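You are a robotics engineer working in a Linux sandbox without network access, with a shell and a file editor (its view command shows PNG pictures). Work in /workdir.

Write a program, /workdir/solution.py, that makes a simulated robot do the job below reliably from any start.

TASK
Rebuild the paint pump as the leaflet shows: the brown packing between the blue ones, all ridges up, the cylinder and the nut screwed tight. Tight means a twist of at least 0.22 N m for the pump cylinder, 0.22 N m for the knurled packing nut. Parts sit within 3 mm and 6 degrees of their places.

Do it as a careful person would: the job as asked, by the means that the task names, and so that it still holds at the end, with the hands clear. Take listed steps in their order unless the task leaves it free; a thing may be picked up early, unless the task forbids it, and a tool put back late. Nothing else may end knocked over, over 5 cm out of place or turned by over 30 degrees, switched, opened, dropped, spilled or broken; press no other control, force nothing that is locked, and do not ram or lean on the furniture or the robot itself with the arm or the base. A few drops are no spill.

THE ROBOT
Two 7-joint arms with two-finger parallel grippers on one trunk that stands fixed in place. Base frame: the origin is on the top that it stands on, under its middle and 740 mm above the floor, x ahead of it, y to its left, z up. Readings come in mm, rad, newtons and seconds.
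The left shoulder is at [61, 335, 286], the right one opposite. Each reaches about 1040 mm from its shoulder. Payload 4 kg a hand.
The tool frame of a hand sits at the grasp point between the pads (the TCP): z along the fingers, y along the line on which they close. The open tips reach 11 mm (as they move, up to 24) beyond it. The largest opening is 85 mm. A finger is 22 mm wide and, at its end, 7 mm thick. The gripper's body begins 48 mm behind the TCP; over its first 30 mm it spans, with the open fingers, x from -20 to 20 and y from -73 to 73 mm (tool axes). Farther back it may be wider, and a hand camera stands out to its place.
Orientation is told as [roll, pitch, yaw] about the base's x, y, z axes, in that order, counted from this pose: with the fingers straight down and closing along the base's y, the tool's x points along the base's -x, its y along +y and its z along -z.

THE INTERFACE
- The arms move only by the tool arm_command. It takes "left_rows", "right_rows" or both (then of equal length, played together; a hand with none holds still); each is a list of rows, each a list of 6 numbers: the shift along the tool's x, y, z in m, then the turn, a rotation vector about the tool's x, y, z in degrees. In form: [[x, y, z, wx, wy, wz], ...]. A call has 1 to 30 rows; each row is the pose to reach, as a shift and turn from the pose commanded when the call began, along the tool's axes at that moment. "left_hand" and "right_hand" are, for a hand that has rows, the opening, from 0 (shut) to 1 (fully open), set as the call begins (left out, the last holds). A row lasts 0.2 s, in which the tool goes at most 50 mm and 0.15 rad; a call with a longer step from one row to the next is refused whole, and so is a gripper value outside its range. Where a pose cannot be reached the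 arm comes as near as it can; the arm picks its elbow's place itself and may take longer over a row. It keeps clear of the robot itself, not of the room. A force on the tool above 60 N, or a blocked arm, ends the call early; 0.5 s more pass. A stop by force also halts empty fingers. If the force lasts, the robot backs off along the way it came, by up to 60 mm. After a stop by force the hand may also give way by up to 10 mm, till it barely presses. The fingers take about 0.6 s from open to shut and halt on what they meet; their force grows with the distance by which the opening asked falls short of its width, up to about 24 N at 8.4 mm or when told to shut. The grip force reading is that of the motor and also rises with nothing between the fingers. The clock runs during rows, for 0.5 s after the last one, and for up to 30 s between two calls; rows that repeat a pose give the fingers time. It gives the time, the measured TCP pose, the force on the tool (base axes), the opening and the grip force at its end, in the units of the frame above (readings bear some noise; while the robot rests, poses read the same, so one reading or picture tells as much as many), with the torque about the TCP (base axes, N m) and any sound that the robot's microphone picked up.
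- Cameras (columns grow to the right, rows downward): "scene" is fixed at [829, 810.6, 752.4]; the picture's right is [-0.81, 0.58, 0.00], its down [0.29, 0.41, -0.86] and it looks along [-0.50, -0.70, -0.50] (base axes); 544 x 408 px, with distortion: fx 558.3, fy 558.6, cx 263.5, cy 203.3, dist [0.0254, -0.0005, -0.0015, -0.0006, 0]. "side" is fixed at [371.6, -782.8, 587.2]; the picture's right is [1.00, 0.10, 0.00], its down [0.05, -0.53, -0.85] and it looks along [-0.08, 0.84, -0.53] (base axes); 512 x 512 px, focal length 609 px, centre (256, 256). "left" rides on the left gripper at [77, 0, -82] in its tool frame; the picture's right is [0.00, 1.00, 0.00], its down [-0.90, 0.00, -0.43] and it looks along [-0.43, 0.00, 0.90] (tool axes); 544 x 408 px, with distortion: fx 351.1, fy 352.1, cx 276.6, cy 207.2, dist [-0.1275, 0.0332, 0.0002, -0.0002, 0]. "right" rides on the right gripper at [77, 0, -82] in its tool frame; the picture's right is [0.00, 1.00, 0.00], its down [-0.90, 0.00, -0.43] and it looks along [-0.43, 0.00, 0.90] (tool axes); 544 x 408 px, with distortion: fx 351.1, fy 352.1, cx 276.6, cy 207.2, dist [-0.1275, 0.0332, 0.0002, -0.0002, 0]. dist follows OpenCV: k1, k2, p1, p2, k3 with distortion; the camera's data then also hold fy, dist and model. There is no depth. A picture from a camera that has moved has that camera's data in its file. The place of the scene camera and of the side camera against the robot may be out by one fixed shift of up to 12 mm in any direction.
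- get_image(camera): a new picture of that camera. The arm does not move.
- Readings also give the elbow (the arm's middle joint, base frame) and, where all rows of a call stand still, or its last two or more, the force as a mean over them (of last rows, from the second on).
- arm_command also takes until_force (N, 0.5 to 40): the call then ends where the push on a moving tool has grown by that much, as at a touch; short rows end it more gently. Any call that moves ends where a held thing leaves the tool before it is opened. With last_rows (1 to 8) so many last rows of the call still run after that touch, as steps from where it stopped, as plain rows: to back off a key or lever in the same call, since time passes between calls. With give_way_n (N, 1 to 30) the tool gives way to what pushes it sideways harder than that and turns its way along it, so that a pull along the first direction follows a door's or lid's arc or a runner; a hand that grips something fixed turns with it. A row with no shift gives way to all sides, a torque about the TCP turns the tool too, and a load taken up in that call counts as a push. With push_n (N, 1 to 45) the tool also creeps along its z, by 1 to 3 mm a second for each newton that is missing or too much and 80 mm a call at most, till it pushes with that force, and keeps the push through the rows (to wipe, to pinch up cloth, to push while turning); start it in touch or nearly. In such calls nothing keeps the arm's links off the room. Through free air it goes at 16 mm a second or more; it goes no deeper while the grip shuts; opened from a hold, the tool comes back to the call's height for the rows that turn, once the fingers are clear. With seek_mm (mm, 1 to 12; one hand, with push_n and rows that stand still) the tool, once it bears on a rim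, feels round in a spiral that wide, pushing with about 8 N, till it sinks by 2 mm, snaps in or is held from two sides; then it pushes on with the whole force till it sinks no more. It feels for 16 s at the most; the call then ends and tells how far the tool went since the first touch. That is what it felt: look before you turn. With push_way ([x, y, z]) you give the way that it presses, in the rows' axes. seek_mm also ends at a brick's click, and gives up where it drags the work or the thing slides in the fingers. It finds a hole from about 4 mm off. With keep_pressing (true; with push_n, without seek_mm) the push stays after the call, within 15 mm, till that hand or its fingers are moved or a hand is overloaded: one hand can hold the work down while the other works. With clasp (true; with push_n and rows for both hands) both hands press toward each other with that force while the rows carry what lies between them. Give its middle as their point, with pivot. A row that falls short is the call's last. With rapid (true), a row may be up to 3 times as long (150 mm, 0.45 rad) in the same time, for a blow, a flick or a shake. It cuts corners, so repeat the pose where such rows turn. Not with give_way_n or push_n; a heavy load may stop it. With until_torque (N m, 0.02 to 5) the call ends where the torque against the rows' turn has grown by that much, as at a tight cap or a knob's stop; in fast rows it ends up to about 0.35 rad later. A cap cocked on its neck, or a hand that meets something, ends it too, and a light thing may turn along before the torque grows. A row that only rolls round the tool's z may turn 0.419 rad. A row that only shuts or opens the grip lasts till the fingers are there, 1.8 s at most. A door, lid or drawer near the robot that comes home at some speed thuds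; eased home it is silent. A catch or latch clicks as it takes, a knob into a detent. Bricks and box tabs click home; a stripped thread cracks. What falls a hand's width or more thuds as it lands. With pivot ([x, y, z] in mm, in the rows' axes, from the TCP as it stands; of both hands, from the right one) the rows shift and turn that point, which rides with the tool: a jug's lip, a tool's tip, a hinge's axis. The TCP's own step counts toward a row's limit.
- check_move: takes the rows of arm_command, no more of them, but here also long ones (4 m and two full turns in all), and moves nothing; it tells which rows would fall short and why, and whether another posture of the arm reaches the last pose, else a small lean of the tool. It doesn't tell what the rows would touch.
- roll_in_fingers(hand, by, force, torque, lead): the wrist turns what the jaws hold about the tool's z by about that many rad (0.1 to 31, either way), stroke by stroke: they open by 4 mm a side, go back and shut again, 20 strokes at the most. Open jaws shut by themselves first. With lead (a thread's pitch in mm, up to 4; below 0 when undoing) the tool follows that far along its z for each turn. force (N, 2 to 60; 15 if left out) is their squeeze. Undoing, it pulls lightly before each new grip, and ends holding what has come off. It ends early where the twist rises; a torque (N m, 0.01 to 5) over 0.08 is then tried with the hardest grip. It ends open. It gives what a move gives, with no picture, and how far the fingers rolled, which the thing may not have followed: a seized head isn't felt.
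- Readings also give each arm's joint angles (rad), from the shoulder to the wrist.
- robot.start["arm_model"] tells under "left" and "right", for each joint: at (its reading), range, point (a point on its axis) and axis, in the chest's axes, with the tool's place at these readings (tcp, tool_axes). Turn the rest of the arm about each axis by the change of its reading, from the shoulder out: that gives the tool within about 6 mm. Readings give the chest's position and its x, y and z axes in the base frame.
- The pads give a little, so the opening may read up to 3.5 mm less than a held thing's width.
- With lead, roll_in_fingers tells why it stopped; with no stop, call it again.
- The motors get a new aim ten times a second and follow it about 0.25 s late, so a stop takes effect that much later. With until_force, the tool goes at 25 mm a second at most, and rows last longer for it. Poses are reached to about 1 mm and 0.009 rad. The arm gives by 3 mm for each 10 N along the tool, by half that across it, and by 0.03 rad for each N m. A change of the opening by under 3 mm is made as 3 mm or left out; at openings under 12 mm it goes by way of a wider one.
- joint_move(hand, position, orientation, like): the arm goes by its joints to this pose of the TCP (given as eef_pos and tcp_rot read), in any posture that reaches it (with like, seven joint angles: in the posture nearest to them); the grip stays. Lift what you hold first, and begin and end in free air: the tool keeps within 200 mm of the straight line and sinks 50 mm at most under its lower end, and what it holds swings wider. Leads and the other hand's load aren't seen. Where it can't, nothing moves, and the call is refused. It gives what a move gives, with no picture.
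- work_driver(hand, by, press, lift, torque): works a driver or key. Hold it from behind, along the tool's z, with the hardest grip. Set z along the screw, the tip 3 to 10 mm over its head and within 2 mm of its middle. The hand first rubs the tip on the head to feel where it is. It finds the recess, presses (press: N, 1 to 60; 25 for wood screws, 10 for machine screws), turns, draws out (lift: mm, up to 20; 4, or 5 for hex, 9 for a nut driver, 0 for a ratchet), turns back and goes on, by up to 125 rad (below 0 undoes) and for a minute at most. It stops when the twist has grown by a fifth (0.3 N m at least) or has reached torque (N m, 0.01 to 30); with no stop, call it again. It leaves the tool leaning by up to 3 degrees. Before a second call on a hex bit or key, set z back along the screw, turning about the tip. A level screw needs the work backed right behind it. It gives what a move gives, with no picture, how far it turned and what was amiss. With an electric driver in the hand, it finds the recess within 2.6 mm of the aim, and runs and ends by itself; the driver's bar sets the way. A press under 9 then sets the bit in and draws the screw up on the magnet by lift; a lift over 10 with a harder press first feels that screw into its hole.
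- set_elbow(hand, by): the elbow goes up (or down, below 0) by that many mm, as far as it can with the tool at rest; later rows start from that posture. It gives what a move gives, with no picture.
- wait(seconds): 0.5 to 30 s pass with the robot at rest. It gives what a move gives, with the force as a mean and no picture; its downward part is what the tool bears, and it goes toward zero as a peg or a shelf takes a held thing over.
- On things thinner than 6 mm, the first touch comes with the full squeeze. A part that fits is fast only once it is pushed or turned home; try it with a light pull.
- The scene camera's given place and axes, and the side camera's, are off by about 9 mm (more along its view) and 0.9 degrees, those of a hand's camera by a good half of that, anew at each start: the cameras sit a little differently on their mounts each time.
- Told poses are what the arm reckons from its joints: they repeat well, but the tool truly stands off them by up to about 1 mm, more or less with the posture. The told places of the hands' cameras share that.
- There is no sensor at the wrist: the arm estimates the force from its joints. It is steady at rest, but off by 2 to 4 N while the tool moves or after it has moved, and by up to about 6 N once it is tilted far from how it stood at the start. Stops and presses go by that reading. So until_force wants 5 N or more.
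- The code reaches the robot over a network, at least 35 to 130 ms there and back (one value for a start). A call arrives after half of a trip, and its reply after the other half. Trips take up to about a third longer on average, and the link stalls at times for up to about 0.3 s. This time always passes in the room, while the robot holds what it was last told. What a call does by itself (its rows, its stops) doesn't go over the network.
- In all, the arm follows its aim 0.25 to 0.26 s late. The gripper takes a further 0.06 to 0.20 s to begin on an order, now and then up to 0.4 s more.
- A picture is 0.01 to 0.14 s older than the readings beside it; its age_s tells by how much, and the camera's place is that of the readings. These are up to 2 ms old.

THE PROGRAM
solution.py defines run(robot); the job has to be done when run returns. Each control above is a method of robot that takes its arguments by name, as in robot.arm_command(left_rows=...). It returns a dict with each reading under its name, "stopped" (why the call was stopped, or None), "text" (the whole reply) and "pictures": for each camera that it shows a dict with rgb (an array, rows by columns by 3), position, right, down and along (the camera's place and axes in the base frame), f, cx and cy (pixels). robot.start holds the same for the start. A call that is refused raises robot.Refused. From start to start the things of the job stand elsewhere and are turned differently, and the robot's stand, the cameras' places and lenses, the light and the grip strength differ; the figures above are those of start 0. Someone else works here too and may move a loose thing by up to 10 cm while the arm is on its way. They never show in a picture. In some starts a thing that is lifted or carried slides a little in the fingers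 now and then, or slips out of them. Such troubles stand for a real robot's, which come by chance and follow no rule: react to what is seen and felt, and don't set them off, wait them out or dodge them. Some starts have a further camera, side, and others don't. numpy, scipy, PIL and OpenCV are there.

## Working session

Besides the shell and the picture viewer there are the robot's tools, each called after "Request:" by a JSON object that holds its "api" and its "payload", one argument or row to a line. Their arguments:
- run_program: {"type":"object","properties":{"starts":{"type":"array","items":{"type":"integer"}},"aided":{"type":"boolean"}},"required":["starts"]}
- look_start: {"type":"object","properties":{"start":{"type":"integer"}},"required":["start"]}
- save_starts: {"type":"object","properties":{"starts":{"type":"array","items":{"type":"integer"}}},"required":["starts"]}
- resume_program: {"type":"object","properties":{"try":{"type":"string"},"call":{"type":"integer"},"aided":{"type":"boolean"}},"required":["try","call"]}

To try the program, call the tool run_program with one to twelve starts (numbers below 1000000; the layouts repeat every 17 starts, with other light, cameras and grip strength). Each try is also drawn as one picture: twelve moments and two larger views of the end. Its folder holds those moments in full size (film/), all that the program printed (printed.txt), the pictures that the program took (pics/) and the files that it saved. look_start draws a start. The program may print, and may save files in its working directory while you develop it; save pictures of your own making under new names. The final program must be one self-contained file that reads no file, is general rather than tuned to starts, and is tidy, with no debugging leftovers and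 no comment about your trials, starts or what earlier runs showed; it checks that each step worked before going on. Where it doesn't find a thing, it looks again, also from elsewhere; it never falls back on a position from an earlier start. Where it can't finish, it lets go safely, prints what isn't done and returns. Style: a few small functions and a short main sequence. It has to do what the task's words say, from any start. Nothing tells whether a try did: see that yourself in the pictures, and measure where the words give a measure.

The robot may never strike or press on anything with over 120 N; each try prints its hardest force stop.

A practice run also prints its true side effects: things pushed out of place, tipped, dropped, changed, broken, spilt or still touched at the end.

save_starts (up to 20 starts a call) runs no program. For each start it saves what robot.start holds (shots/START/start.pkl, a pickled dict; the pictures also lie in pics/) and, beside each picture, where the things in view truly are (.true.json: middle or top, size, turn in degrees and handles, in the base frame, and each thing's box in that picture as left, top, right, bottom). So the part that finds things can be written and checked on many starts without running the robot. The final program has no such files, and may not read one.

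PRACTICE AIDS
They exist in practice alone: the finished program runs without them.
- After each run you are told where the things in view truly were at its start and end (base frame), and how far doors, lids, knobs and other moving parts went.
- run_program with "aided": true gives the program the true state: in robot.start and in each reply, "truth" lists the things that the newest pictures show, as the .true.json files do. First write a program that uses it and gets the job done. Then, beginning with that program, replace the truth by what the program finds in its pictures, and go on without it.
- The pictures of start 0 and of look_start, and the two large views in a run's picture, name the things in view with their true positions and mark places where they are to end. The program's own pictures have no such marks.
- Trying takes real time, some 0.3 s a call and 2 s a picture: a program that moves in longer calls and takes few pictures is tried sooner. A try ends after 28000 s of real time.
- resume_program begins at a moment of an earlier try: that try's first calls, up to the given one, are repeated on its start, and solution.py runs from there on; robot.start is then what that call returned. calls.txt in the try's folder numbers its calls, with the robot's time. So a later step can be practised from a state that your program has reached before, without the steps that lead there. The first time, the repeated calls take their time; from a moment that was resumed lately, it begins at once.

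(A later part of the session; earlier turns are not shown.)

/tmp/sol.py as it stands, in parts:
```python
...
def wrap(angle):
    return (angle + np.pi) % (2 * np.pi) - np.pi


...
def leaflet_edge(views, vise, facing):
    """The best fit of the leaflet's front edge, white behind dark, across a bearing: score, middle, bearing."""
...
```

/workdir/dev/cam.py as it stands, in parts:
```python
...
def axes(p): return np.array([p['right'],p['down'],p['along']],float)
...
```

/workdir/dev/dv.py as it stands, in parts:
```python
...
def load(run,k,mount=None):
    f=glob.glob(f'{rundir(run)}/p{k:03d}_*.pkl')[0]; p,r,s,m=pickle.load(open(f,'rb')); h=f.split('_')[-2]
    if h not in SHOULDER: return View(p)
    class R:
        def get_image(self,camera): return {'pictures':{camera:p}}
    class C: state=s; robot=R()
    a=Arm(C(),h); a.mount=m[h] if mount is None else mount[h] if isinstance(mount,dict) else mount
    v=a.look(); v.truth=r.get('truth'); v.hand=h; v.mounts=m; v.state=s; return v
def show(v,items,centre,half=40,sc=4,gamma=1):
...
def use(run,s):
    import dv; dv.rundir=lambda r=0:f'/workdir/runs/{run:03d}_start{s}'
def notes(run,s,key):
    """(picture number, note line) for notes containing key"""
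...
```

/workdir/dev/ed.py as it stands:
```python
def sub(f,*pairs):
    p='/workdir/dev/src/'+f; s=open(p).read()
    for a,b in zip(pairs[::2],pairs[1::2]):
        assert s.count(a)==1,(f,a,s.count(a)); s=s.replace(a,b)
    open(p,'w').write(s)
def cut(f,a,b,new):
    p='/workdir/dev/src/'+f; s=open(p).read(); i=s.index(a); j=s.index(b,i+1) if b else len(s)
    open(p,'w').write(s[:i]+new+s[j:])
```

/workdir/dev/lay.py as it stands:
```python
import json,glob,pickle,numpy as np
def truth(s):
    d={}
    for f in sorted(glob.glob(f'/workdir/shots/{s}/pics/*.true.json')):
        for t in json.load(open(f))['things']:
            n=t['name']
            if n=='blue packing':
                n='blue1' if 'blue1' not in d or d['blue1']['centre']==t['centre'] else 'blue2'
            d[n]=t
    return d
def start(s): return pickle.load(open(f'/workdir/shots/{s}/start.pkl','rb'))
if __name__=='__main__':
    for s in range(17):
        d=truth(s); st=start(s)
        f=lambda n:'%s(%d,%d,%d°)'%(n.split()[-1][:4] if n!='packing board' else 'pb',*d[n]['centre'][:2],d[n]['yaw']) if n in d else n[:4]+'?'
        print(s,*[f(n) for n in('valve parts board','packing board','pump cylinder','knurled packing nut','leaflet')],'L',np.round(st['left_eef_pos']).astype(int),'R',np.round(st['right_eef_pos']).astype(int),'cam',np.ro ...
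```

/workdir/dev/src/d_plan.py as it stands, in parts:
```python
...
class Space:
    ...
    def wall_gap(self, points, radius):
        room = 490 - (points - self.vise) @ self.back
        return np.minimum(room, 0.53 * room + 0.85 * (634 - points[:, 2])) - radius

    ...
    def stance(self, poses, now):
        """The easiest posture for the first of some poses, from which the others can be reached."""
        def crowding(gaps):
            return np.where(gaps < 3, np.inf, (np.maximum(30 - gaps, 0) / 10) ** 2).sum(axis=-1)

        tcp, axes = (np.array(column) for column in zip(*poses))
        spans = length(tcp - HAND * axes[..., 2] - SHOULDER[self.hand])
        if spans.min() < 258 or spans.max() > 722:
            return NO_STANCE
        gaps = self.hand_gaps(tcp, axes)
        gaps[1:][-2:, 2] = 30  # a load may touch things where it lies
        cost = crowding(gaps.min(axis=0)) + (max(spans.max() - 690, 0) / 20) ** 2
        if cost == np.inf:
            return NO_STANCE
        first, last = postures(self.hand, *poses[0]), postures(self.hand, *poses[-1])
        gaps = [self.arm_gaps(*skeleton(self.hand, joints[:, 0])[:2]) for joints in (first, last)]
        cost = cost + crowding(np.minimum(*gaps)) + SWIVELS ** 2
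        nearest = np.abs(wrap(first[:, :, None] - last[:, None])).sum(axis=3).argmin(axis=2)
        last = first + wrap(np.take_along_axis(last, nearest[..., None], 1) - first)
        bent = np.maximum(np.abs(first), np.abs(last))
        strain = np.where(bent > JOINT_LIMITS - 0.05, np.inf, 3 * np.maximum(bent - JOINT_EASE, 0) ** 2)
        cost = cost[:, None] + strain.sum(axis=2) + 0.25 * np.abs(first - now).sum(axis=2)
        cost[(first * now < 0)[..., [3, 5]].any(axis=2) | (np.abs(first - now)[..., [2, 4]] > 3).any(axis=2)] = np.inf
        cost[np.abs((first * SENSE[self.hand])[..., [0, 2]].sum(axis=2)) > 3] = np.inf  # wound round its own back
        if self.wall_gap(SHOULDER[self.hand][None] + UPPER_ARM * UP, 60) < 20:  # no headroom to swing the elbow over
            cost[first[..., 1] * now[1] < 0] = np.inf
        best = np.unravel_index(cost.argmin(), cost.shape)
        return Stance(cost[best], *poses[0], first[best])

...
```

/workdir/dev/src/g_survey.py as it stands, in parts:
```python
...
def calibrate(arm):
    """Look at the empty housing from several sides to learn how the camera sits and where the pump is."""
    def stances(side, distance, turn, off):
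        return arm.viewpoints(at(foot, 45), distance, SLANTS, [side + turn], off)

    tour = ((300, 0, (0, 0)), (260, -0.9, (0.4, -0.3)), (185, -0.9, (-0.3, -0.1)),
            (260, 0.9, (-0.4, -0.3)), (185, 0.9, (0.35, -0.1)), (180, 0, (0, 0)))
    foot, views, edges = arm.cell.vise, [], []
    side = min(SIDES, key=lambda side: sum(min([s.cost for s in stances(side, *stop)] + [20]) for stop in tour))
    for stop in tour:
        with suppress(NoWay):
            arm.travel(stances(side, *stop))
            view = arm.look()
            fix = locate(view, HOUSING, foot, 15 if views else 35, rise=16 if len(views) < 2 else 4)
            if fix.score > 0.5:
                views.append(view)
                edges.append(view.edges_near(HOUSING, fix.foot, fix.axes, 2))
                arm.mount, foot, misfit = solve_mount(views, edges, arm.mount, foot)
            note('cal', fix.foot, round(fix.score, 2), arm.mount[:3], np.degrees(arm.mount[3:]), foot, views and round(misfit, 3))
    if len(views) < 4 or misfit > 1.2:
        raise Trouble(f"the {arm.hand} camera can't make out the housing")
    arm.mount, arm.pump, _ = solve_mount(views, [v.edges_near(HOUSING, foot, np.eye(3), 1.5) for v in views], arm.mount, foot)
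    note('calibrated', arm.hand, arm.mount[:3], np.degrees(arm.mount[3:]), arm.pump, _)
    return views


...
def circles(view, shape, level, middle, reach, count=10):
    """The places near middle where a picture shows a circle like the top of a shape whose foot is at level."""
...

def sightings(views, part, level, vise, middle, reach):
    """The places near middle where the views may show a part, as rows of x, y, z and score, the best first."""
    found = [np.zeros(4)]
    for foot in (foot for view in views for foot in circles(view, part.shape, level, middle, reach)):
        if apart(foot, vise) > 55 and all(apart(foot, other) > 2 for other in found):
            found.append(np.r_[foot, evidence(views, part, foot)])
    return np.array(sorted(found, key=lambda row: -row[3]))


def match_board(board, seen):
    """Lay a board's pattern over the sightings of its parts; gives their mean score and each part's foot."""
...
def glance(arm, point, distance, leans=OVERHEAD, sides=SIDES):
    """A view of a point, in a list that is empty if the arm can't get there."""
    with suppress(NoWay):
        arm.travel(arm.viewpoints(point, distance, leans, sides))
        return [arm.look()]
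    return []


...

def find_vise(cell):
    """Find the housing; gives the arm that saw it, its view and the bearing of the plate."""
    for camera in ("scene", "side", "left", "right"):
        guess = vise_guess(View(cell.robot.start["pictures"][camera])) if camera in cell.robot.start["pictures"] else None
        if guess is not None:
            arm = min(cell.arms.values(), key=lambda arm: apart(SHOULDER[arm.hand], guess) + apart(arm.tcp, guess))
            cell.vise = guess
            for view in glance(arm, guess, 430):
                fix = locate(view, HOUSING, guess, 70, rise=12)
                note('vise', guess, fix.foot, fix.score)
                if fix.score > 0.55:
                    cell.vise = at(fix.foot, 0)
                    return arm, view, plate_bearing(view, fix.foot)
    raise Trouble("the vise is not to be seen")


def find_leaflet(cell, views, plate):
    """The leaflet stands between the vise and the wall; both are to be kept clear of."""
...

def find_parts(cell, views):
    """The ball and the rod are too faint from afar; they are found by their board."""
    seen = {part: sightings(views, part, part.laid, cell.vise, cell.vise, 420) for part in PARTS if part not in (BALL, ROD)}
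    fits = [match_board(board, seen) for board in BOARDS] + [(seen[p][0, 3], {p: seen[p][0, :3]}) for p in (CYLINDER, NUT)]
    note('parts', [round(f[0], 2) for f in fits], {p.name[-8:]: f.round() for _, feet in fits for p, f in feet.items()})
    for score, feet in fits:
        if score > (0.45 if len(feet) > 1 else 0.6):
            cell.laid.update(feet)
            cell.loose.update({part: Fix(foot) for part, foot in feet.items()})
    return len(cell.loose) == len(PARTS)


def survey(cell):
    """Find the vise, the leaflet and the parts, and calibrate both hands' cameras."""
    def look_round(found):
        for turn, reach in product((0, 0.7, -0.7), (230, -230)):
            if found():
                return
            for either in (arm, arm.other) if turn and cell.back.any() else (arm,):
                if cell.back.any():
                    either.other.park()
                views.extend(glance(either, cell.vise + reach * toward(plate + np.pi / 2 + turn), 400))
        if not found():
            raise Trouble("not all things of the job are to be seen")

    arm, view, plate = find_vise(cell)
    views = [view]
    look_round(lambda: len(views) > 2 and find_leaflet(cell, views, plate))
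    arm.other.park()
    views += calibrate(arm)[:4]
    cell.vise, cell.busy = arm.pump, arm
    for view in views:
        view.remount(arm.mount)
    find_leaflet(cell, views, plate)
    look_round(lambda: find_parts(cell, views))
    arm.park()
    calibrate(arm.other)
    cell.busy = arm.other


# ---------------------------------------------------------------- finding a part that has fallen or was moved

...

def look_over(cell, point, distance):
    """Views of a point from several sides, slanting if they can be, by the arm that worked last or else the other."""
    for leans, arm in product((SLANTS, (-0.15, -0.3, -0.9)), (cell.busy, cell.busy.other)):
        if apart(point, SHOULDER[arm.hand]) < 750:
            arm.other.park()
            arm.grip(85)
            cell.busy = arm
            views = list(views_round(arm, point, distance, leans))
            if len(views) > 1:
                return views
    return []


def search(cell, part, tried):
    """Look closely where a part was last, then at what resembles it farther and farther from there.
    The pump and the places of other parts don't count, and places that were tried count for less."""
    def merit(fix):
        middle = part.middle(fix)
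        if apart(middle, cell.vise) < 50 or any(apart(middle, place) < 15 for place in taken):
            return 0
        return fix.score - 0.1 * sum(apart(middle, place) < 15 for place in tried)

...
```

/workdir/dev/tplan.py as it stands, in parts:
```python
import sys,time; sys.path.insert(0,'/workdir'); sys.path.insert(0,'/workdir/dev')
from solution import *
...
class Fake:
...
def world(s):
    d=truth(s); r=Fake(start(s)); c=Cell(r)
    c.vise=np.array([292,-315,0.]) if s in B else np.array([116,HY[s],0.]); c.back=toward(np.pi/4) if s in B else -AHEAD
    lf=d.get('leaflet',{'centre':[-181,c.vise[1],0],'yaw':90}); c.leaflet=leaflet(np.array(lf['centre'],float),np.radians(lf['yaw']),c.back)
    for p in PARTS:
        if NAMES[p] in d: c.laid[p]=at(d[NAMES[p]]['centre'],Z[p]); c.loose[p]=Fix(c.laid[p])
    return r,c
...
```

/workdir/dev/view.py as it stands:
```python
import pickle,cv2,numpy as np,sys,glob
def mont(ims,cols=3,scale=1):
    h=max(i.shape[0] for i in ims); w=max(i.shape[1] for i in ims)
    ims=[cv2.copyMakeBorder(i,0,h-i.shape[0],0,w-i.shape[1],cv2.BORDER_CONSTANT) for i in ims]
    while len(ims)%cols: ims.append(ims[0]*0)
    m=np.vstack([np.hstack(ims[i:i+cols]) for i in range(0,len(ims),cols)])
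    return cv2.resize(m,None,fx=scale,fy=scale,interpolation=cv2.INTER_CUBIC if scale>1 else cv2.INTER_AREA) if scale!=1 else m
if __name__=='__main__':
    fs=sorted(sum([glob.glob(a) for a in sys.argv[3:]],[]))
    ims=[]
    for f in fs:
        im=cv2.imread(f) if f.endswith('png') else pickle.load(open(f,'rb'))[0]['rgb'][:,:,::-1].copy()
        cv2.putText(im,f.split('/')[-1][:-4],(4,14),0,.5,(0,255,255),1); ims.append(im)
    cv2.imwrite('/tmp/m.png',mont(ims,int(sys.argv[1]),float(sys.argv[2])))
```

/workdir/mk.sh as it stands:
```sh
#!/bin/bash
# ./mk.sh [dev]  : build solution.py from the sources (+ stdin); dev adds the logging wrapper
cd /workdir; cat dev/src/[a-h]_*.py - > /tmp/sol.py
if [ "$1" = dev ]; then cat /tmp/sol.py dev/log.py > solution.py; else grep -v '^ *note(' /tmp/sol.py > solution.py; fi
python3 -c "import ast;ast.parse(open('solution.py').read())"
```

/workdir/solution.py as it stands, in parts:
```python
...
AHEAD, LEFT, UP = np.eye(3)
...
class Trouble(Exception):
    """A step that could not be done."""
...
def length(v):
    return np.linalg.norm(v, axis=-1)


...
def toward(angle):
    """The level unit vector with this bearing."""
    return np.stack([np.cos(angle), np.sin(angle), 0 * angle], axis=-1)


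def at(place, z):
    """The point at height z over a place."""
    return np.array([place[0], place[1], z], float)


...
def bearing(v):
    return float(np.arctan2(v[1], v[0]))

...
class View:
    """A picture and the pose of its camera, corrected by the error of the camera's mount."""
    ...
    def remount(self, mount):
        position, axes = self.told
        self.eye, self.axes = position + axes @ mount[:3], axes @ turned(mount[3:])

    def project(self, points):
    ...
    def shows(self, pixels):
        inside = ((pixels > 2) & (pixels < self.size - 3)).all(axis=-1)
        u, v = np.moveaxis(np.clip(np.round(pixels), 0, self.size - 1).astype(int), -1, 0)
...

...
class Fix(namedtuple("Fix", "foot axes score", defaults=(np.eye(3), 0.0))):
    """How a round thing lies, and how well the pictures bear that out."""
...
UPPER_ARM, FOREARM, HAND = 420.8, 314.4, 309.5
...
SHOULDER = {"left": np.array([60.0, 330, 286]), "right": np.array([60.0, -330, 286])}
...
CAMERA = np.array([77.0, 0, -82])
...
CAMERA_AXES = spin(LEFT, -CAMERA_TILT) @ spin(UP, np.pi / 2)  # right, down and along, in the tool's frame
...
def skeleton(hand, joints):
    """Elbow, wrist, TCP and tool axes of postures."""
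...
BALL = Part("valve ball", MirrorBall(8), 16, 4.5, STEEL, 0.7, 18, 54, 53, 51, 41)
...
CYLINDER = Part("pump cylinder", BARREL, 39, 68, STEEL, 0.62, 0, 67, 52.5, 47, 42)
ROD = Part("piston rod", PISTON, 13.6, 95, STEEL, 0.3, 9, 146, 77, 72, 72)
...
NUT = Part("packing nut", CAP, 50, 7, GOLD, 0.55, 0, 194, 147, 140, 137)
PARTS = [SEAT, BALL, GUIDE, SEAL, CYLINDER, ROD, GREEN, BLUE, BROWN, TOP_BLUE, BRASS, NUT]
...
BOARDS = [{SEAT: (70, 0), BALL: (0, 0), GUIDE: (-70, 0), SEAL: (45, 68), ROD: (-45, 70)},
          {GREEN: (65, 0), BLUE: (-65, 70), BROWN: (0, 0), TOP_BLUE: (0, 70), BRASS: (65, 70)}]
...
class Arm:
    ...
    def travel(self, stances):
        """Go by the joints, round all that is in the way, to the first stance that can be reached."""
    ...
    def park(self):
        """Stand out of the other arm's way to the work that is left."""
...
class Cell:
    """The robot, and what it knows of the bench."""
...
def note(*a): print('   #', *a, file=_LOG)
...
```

```bash
cd /workdir && cat > /tmp/e.py <<'E'
import sys; sys.path.insert(0,'/workdir/dev')
from ed import *
sub('d_plan.py','''        if self.wall_gap(SHOULDER[self.hand][None] + UPPER_ARM * UP, 60) < 20:  # no headroom to swing the elbow over
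''','''        over, here = (self.wall_gap(skeleton(self.hand, joints[None])[0], 60) for joints in (0 * now, now))
        if over < min(here, 20):  # no headroom to swing the elbow over the shoulder
''')
sub('g_survey.py','''            arm.travel(stances(side, *stop))
''','''            arm.travel([s for turn in (0, -0.3, 0.3, -0.6, 0.6) for s in stances(side + turn, *stop)[:1]])
''')
cut('g_survey.py','def find_parts(cell, views):','# ---------------------------------------------------------------- finding a part that has','''def find_parts(cell, views):
    """Note the missing parts that some views show. The ball and the rod are too faint; they are found by their board."""
    for group in [*BOARDS, [CYLINDER], [NUT]]:
        seen = {part: sightings(views, part, part.laid, cell.vise, 420)
                for part in group if part not in (BALL, ROD, *cell.laid)}
        if seen:
            best = seen[list(seen)[0]][0]
            score, feet = match_board(group, seen) if len(group) > 1 else (best[3], {group[0]: best[:3]})
            note('parts', round(float(score), 2), {p.name[-8:]: f.round().tolist() for p, f in feet.items()})
            if score > (0.45 if len(group) > 1 else 0.6):
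                cell.laid.update(feet)
                cell.loose.update({part: Fix(foot) for part, foot in feet.items()})


def blind_spot(cell, views, tried):
    """The middle of the piece of bench round the vise that the views show least."""
    steps = product(np.arange(-200, 161, 40), np.arange(-400, 401, 40))
    points = at(cell.vise, 40) + np.array(list(steps)) @ [cell.back, np.cross(UP, cell.back)]
    seen = sum(view.shows(view.project(points)) & (length(points - view.eye) < 600) for view in views)
    want = 0.5 ** (seen + 2 * sum(length(points - place) < 130 for place in tried))
    want *= np.exp(-(length(points - cell.vise) / 400) ** 2)
    return points[((length(points[:, None] - points) < 130) @ want).argmax()]


def survey(cell):
    """Find the vise, the leaflet and the parts, and calibrate both hands' cameras."""
    arm, view, plate = find_vise(cell)
    views, tried = [view], []
    for turn, reach in product((0, 0.7, -0.7, 1.4), (230, -230)):
        views += glance(arm, cell.vise + reach * toward(plate + np.pi / 2 + turn), 400)
        if len(views) > 2 and find_leaflet(cell, views, plate):
            break
    else:
        raise Trouble("the leaflet is not to be seen")
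    arm.other.park()
    views += calibrate(arm)[:4]
    cell.vise = arm.pump
    for view in views:
        view.remount(arm.mount)
    find_leaflet(cell, views, plate)
    find_parts(cell, views)
    arm.park()
    calibrate(arm.other)
    cell.busy = arm.other
    while len(cell.laid) < len(PARTS):
        if len(tried) > 7:
            raise Trouble(f"the {next(part.name for part in PARTS if part not in cell.laid)} is not to be seen")
        tried.append(blind_spot(cell, views, tried))
        note('blind', tried[-1])
        views += look_over(cell, tried[-1], 350)
        find_parts(cell, views)


''')
sub('g_survey.py','''def sightings(views, part, level, vise, middle, reach):
    """The places near middle where the views may show a part, as rows of x, y, z and score, the best first."""''',
'''def sightings(views, part, vise):
    """The places round the vise where the views may show a part, as rows of x, y, z and score, the best first."""''',
'circles(view, part.shape, level, middle, reach)):\n        if apart','circles(view, part.shape, part.laid, vise, 420)):\n        if apart',
'''sightings(views, part, part.laid, cell.vise, 420)
                for part''','''sightings(views, part, cell.vise) for part''')
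# look_over moves up next to views_round
s=open('/workdir/dev/src/g_survey.py').read()
i=s.index('def look_over('); j=s.index('def search(')
f=s[i:j]; s=s[:i]+s[j:]; s=s.replace('def find_vise(',f+'def find_vise(')
open('/workdir/dev/src/g_survey.py','w').write(s)
E
python3 /tmp/e.py && ./mk.sh </dev/null && cat > dev/tsurvey.py <<'E'
"""survey motions offline with faked vision"""
import sys,time; sys.path.insert(0,'/workdir'); sys.path.insert(0,'/workdir/dev')
import solution as S
from solution import *
from lay import *
import tplan
for s in map(int,sys.argv[1:]):
    _,w=tplan.world(s%17); r=tplan.Fake(start(s)); c=Cell(r); t=time.time(); log=[]
    def get_image(camera):
        a=c.arms[camera]; ax=a.axes@CAMERA_AXES; p=dict(r.start['pictures'][camera]); p.update(position=a.tcp+a.axes@CAMERA,right=ax[:,0],down=ax[:,1],along=ax[:,2]); log.append(camera[0]); return {'pictures':{camera:p}}
    r.get_image=get_image
    r.arm_command=lambda **k:{**r.s,'stopped':None,'text':''}
    S.locate=lambda view,shape,foot,*a,**k:Fix(w.vise,score=.8)
    S.View.edges_near=lambda *a:None
    S.solve_mount=lambda views,edges,mount,foot:(mount,w.vise,.3)
    S.plate_bearing=lambda *a:bearing(w.back)%np.pi
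    def fl(cell,views,plate): cell.back,cell.leaflet=w.back,w.leaflet; log.append('|'); return True
    S.find_leaflet=fl
    def fp(cell,views):
        log.append('|')
        for g in [*BOARDS,[CYLINDER],[NUT]]:
            if np.mean([min(2,sum(v.shows(v.project(w.laid[p]+p.shape.height*UP)) and length(v.eye-w.laid[p])<650 for v in views)) for p in g if p in w.laid])>1.5:
                cell.laid.update({p:w.laid.get(p,w.vise) for p in g}); cell.loose.update({p:w.loose[p] for p in g if p in w.laid})
    S.find_parts=fp
    for p in (CYLINDER,NUT): w.laid.setdefault(p,w.vise+[0,100,0]); w.loose.setdefault(p,Fix(w.laid[p]))
    try: survey(c); out='ok'
    except Trouble as e: out=f'!! {e}'
    print(s,s%17,''.join(log),out,f'moves {r.n} {time.time()-t:.0f}s',{h:np.sign(a.joints[[1,3,5]]).astype(int).tolist() for h,a in c.arms.items()},flush=True)
E
export OMP_NUM_THREADS=1 OPENBLAS_NUM_THREADS=1; (timeout 560 python3 dev/tsurvey.py 1006 1078 16 1015 1018 1023 1046 5 1041 15 8 > /tmp/o0 2>&1 & timeout 560 python3 dev/tsurvey.py 1003 1004 1005 1009 1011 1013 1016 1017 1065 9 > /tmp/o1 2>&1; wait); cat /tmp/o0 /tmp/o1
```

```text
1006 3 rrr|rrrrrr||llllll ok moves 19 6s {'left': [1, 1, 1], 'right': [1, 1, 1]}
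1078 7 rrr|rrrrrr||llllll ok moves 19 5s {'left': [1, 1, 1], 'right': [1, 1, 1]}
16 16 rrr|rrrrrr||llllll ok moves 19 6s {'left': [1, 1, 1], 'right': [1, 1, 1]}
1015 12 lll|llllll||rrrrr ok moves 16 4s {'left': [1, 1, 1], 'right': [1, 1, 1]}
1018 15 rrr|rrrrrr||llllll ok moves 19 5s {'left': [1, 1, 1], 'right': [1, 1, 1]}
1023 3 rrr|rrrrrr||llllllrrr| ok moves 23 9s {'left': [-1, 1, -1], 'right': [1, 1, 1]}
1046 9 rrr|rrrrrr||llllll ok moves 18 5s {'left': [-1, 1, -1], 'right': [1, 1, 1]}
5 5 rrr|rrrrrr||llllll ok moves 18 5s {'left': [-1, 1, -1], 'right': [1, 1, 1]}
1041 4 rrr|rrrrrr||llllll ok moves 18 4s {'left': [-1, 1, 1], 'right': [1, 1, 1]}
15 15 lll|llll||rrrrrrrrr| ok moves 24 40s {'left': [1, 1, 1], 'right': [-1, 1, 1]}
8 8 lll|llll||rrrrrrrrr| ok moves 23 40s {'left': [1, 1, 1], 'right': [-1, 1, 1]}
1003 0 rrr|rrrrrr||lllllllll|lrrr| ok moves 28 8s {'left': [1, 1, 1], 'right': [-1, 1, 1]}
1004 1 rrr|rrrrr||llllll ok moves 18 6s {'left': [1, 1, 1], 'right': [1, 1, 1]}
1005 2 rrr|rrrrrr||llllll ok moves 20 7s {'left': [1, 1, 1], 'right': [1, 1, 1]}
1009 6 rrr|rrrrrr||llllll ok moves 23 9s {'left': [1, 1, 1], 'right': [1, 1, 1]}
1011 8 rrr|rrrrrr||llllll ok moves 19 6s {'left': [1, 1, 1], 'right': [1, 1, 1]}
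1013 10 lll|llll||rrrrrrrrr| ok moves 23 41s {'left': [1, 1, 1], 'right': [-1, 1, 1]}
1016 13 rrr|rrrrrr||llllll ok moves 21 7s {'left': [1, 1, 1], 'right': [1, 1, 1]}
1017 14 lll|llllll||rrrrr ok moves 18 5s {'left': [1, 1, 1], 'right': [1, 1, 1]}
1065 11 rrr|rrrrrr||llllll ok moves 18 4s {'left': [-1, 1, 1], 'right': [1, 1, 1]}
9 9 rrr|rrrrrr||llllll ok moves 18 4s {'left': [-1, 1, 1], 'right': [1, 1, 1]}
```

```bash
cd /workdir && sed 's/^    try: survey(c)/    _t=Arm.__dict__["travel"]\n    def tr(self,st):\n        q=self.joints; n=r.n; t0=time.time()\n        try: x=_t(self,st); print(self.hand,"ok",r.n-n,q.round(1),x.joints.round(1),x.tcp.round(),round(x.cost,1),round(time.time()-t0)); return x\n        except NoWay: print(self.hand,"FAIL",q.round(1),[(s.joints.round(1).tolist(),s.tcp.round().tolist(),round(float(s.cost),1)) for s in st[:2]],len(st),round(time.time()-t0)); raise\n    Arm.travel=tr\n    try: survey(c)/' dev/tsurvey.py > /tmp/ts.py; python3 /tmp/ts.py 8 2>&1 | head -14
```

```text
left ok 1 [ 0.5  0.2 -0.3  1.5  0.1  1.4  2.4] [ 0.9  0.2 -0.5  1.6 -0.1  1.3  1.5] [ 88. -68. 322.] 0.5 0
left ok 2 [ 0.9  0.2 -0.5  1.6 -0.1  1.3  1.5] [ 1.  -0.3 -0.5  2.2 -0.2  1.3  1.4] [ 24. 140. 279.] 0.4 0
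left FAIL [ 1.  -0.3 -0.5  2.2 -0.2  1.3  1.4] [] 0 0
left ok 1 [ 1.  -0.3 -0.5  2.2 -0.2  1.3  1.4] [ 1.6 -0.2 -0.7  2.1 -0.1  1.2  1.5] [-115.  159.  279.] 0.3 0
right ok 1 [ 0.6  0.5  1.1  1.6 -0.4  1.3 -2.6] [ 0.8 -0.1  1.   1.9  0.1  1.3 -1.4] [ 327. -413.  320.] 0.8 0
left ok 3 [ 1.6 -0.2 -0.7  2.1 -0.1  1.2  1.5] [1.5 0.4 0.  1.6 0.  1.1 0.3] [ 104. -116.  234.] 0.8 11
left ok 1 [1.5 0.4 0.  1.6 0.  1.1 0.3] [ 1.5  0.5 -0.   1.5  0.2  1.1  1.4] [ 145. -155.  207.] 0.4 0
left ok 1 [ 1.5  0.5 -0.   1.5  0.2  1.1  1.4] [ 1.4  0.4 -0.   2.1  0.   0.7  1.6] [125. -10. 130.] 1.2 0
left ok 2 [ 1.4  0.4 -0.   2.1  0.   0.7  1.6] [ 1.6  0.4 -0.   1.6 -0.1  1.2 -0.4] [ 24. -85. 207.] 0.9 1
left ok 1 [ 1.6  0.4 -0.   1.6 -0.1  1.2 -0.4] [ 1.3  0.5  0.   1.8 -0.   1.  -0.1] [171. -38. 129.] 0.3 0
left ok 1 [ 1.3  0.5  0.   1.8 -0.   1.  -0.1] [ 1.5  0.5 -0.   1.8  0.1  0.9  0.5] [110. -76. 124.] 3.5 0
left ok 2 [ 1.5  0.5 -0.   1.8  0.1  0.9  0.5] [-1.8  0.4 -0.   1.3  0.   1.4  0. ] [-49. 797. 320.] 1.8 1
right ok 1 [ 0.8 -0.1  1.   1.9  0.1  1.3 -1.4] [ 1.   0.3 -0.4  1.8  0.1  1.2 -0.2] [137.  12. 224.] 0.9 0
right ok 1 [ 1.   0.3 -0.4  1.8  0.1  1.2 -0.2] [ 1.1  0.3 -0.5  1.9 -0.   1.  -1.1] [ 65.  14. 207.] 0.6 0
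```

```bash
cd /workdir && cat > /tmp/t6.py <<'E'
import sys; sys.path.insert(0,'/workdir/dev')
from dv import *
import dv,re,glob
for d in sorted(glob.glob('/workdir/runs/03[27]_*'))[int(sys.argv[1])::2]:
    run,s=int(d.split('/')[-1][:3]),int(d.split('start')[1]); use(run,s)
    v=notes(run,s,'vise')[0][1]; vise=at(np.array(re.findall(r'\[(.*?)\]',v)[1].split(),float),0)
    n,l=notes(run,s,'leaflet')[-1]; w=l.replace('[',' ').replace(']',' ').split(); plate=np.radians(float(w[-1])); ref=np.array(w[2:5],float); rf=np.radians(float(w[5]))
    vs=[load(run,k) for k in (1,2,3)]; out=f'{run} {s} {vs[0].hand}'
    for sel in ([0],[0,1],[0,2],[0,1,2]):
        fits=[leaflet_edge([vs[i] for i in sel],vise,plate+half+turn) for half in (0,np.pi) for turn in np.linspace(-.4,.4,41)]
        sc,m,f=max(fits,key=lambda x:x[0]); out+=f' | {sc:.2f} d{(m-ref)@toward(rf):5.0f} a{(m-ref)@toward(rf+np.pi/2):5.0f} {np.degrees(wrap(f-rf)):4.0f}'
    print(out,flush=True)
E
export OMP_NUM_THREADS=1; (python3 /tmp/t6.py 0 > /tmp/o0 2>&1 & python3 /tmp/t6.py 1 > /tmp/o1 2>&1; wait); sort /tmp/o0 /tmp/o1
```

```text
32 34 right | 0.20 d   -1 a   11    1 | 0.29 d    0 a    7    0 | 0.18 d    0 a    7    0 | 0.28 d    0 a    7    0
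32 35 right | 0.20 d   -7 a    9    0 | 0.33 d   -4 a   -1    0 | 0.30 d -224 a  513   19 | 0.33 d   -4 a   -1    0
32 36 right | 0.24 d   -7 a   -2    0 | 0.32 d   -6 a    5   -1 | 0.17 d   -7 a   -2    0 | 0.24 d   -3 a    5   -1
32 37 right | 0.27 d  -12 a    6    0 | 0.31 d  -12 a    0    1 | 0.29 d  -12 a    6    0 | 0.34 d  -15 a   -0    1
32 38 right | 0.40 d    8 a    7    1 | 0.38 d    8 a    7    1 | 0.39 d    3 a   14    0 | 0.36 d    3 a   14    0
32 39 right | 0.21 d   -3 a  -14    2 | 0.26 d   -3 a  -13    0 | 0.25 d   -3 a  -14    2 | 0.28 d   -1 a   -9    1
32 40 right | 0.20 d -313 a  862   40 | 0.40 d    5 a    1    1 | 0.11 d   -1 a   -1    0 | 0.40 d    5 a    1    1
32 41 right | 0.31 d   -1 a   35   -1 | 0.29 d   -1 a   35   -1 | 0.35 d    1 a   -1    0 | 0.35 d    1 a   -1    0
37 42 right | 0.29 d   -2 a   18    0 | 0.33 d   -2 a   -2    0 | 0.26 d   -2 a   -2    0 | 0.30 d   -2 a   -2    0
37 43 right | 0.26 d   -1 a   -4    0 | 0.27 d   -2 a   -9   -1 | 0.29 d   -1 a   -4    0 | 0.29 d   -1 a   -4    0
37 44 left | 0.15 d  -19 a  167    2 | 0.15 d  -19 a  167    2 | 0.19 d  -10 a   -6   -1 | 0.22 d  -10 a   -6   -1
37 45 right | 0.29 d    5 a  -69    0 | 0.29 d   -1 a    5    1 | 0.25 d    2 a   -3   -1 | 0.28 d   -1 a    5    1
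37 46 left | 0.15 d    5 a  102    0 | 0.30 d    2 a    2    0 | 0.15 d    5 a  102    0 | 0.30 d    2 a    2    0
37 47 right | 0.22 d -342 a -400  -30 | 0.22 d -171 a  456   11 | 0.11 d    2 a   -3    2 | 0.22 d -171 a  456   11
37 48 left | 0.31 d   -5 a    6   -1 | 0.32 d   -2 a  -60    0 | 0.36 d   -5 a    6   -1 | 0.37 d   -5 a    6   -1
37 49 left | 0.05 d -136 a  432  147 | 0.05 d -136 a  432  147 | 0.20 d   -8 a  -64   -2 | 0.20 d   -8 a  -64   -2
37 50 left | 0.05 d -225 a  377   17 | 0.05 d -629 a -424  164 | 0.33 d    4 a  -22   -1 | 0.33 d    4 a  -22   -1
37 52 left | 0.31 d  -11 a    6    1 | 0.30 d  -11 a    6    1 | 0.31 d  -11 a    6    1 | 0.30 d  -11 a    6    1
37 54 right | 0.36 d    4 a    1    1 | 0.38 d    4 a    1    1 | 0.37 d    4 a   -9    1 | 0.39 d    4 a   -9    1
37 58 right | 0.32 d    6 a   12    1 | 0.32 d    6 a   12    1 | 0.37 d    7 a   -8    1 | 0.38 d    7 a   -8    1
```

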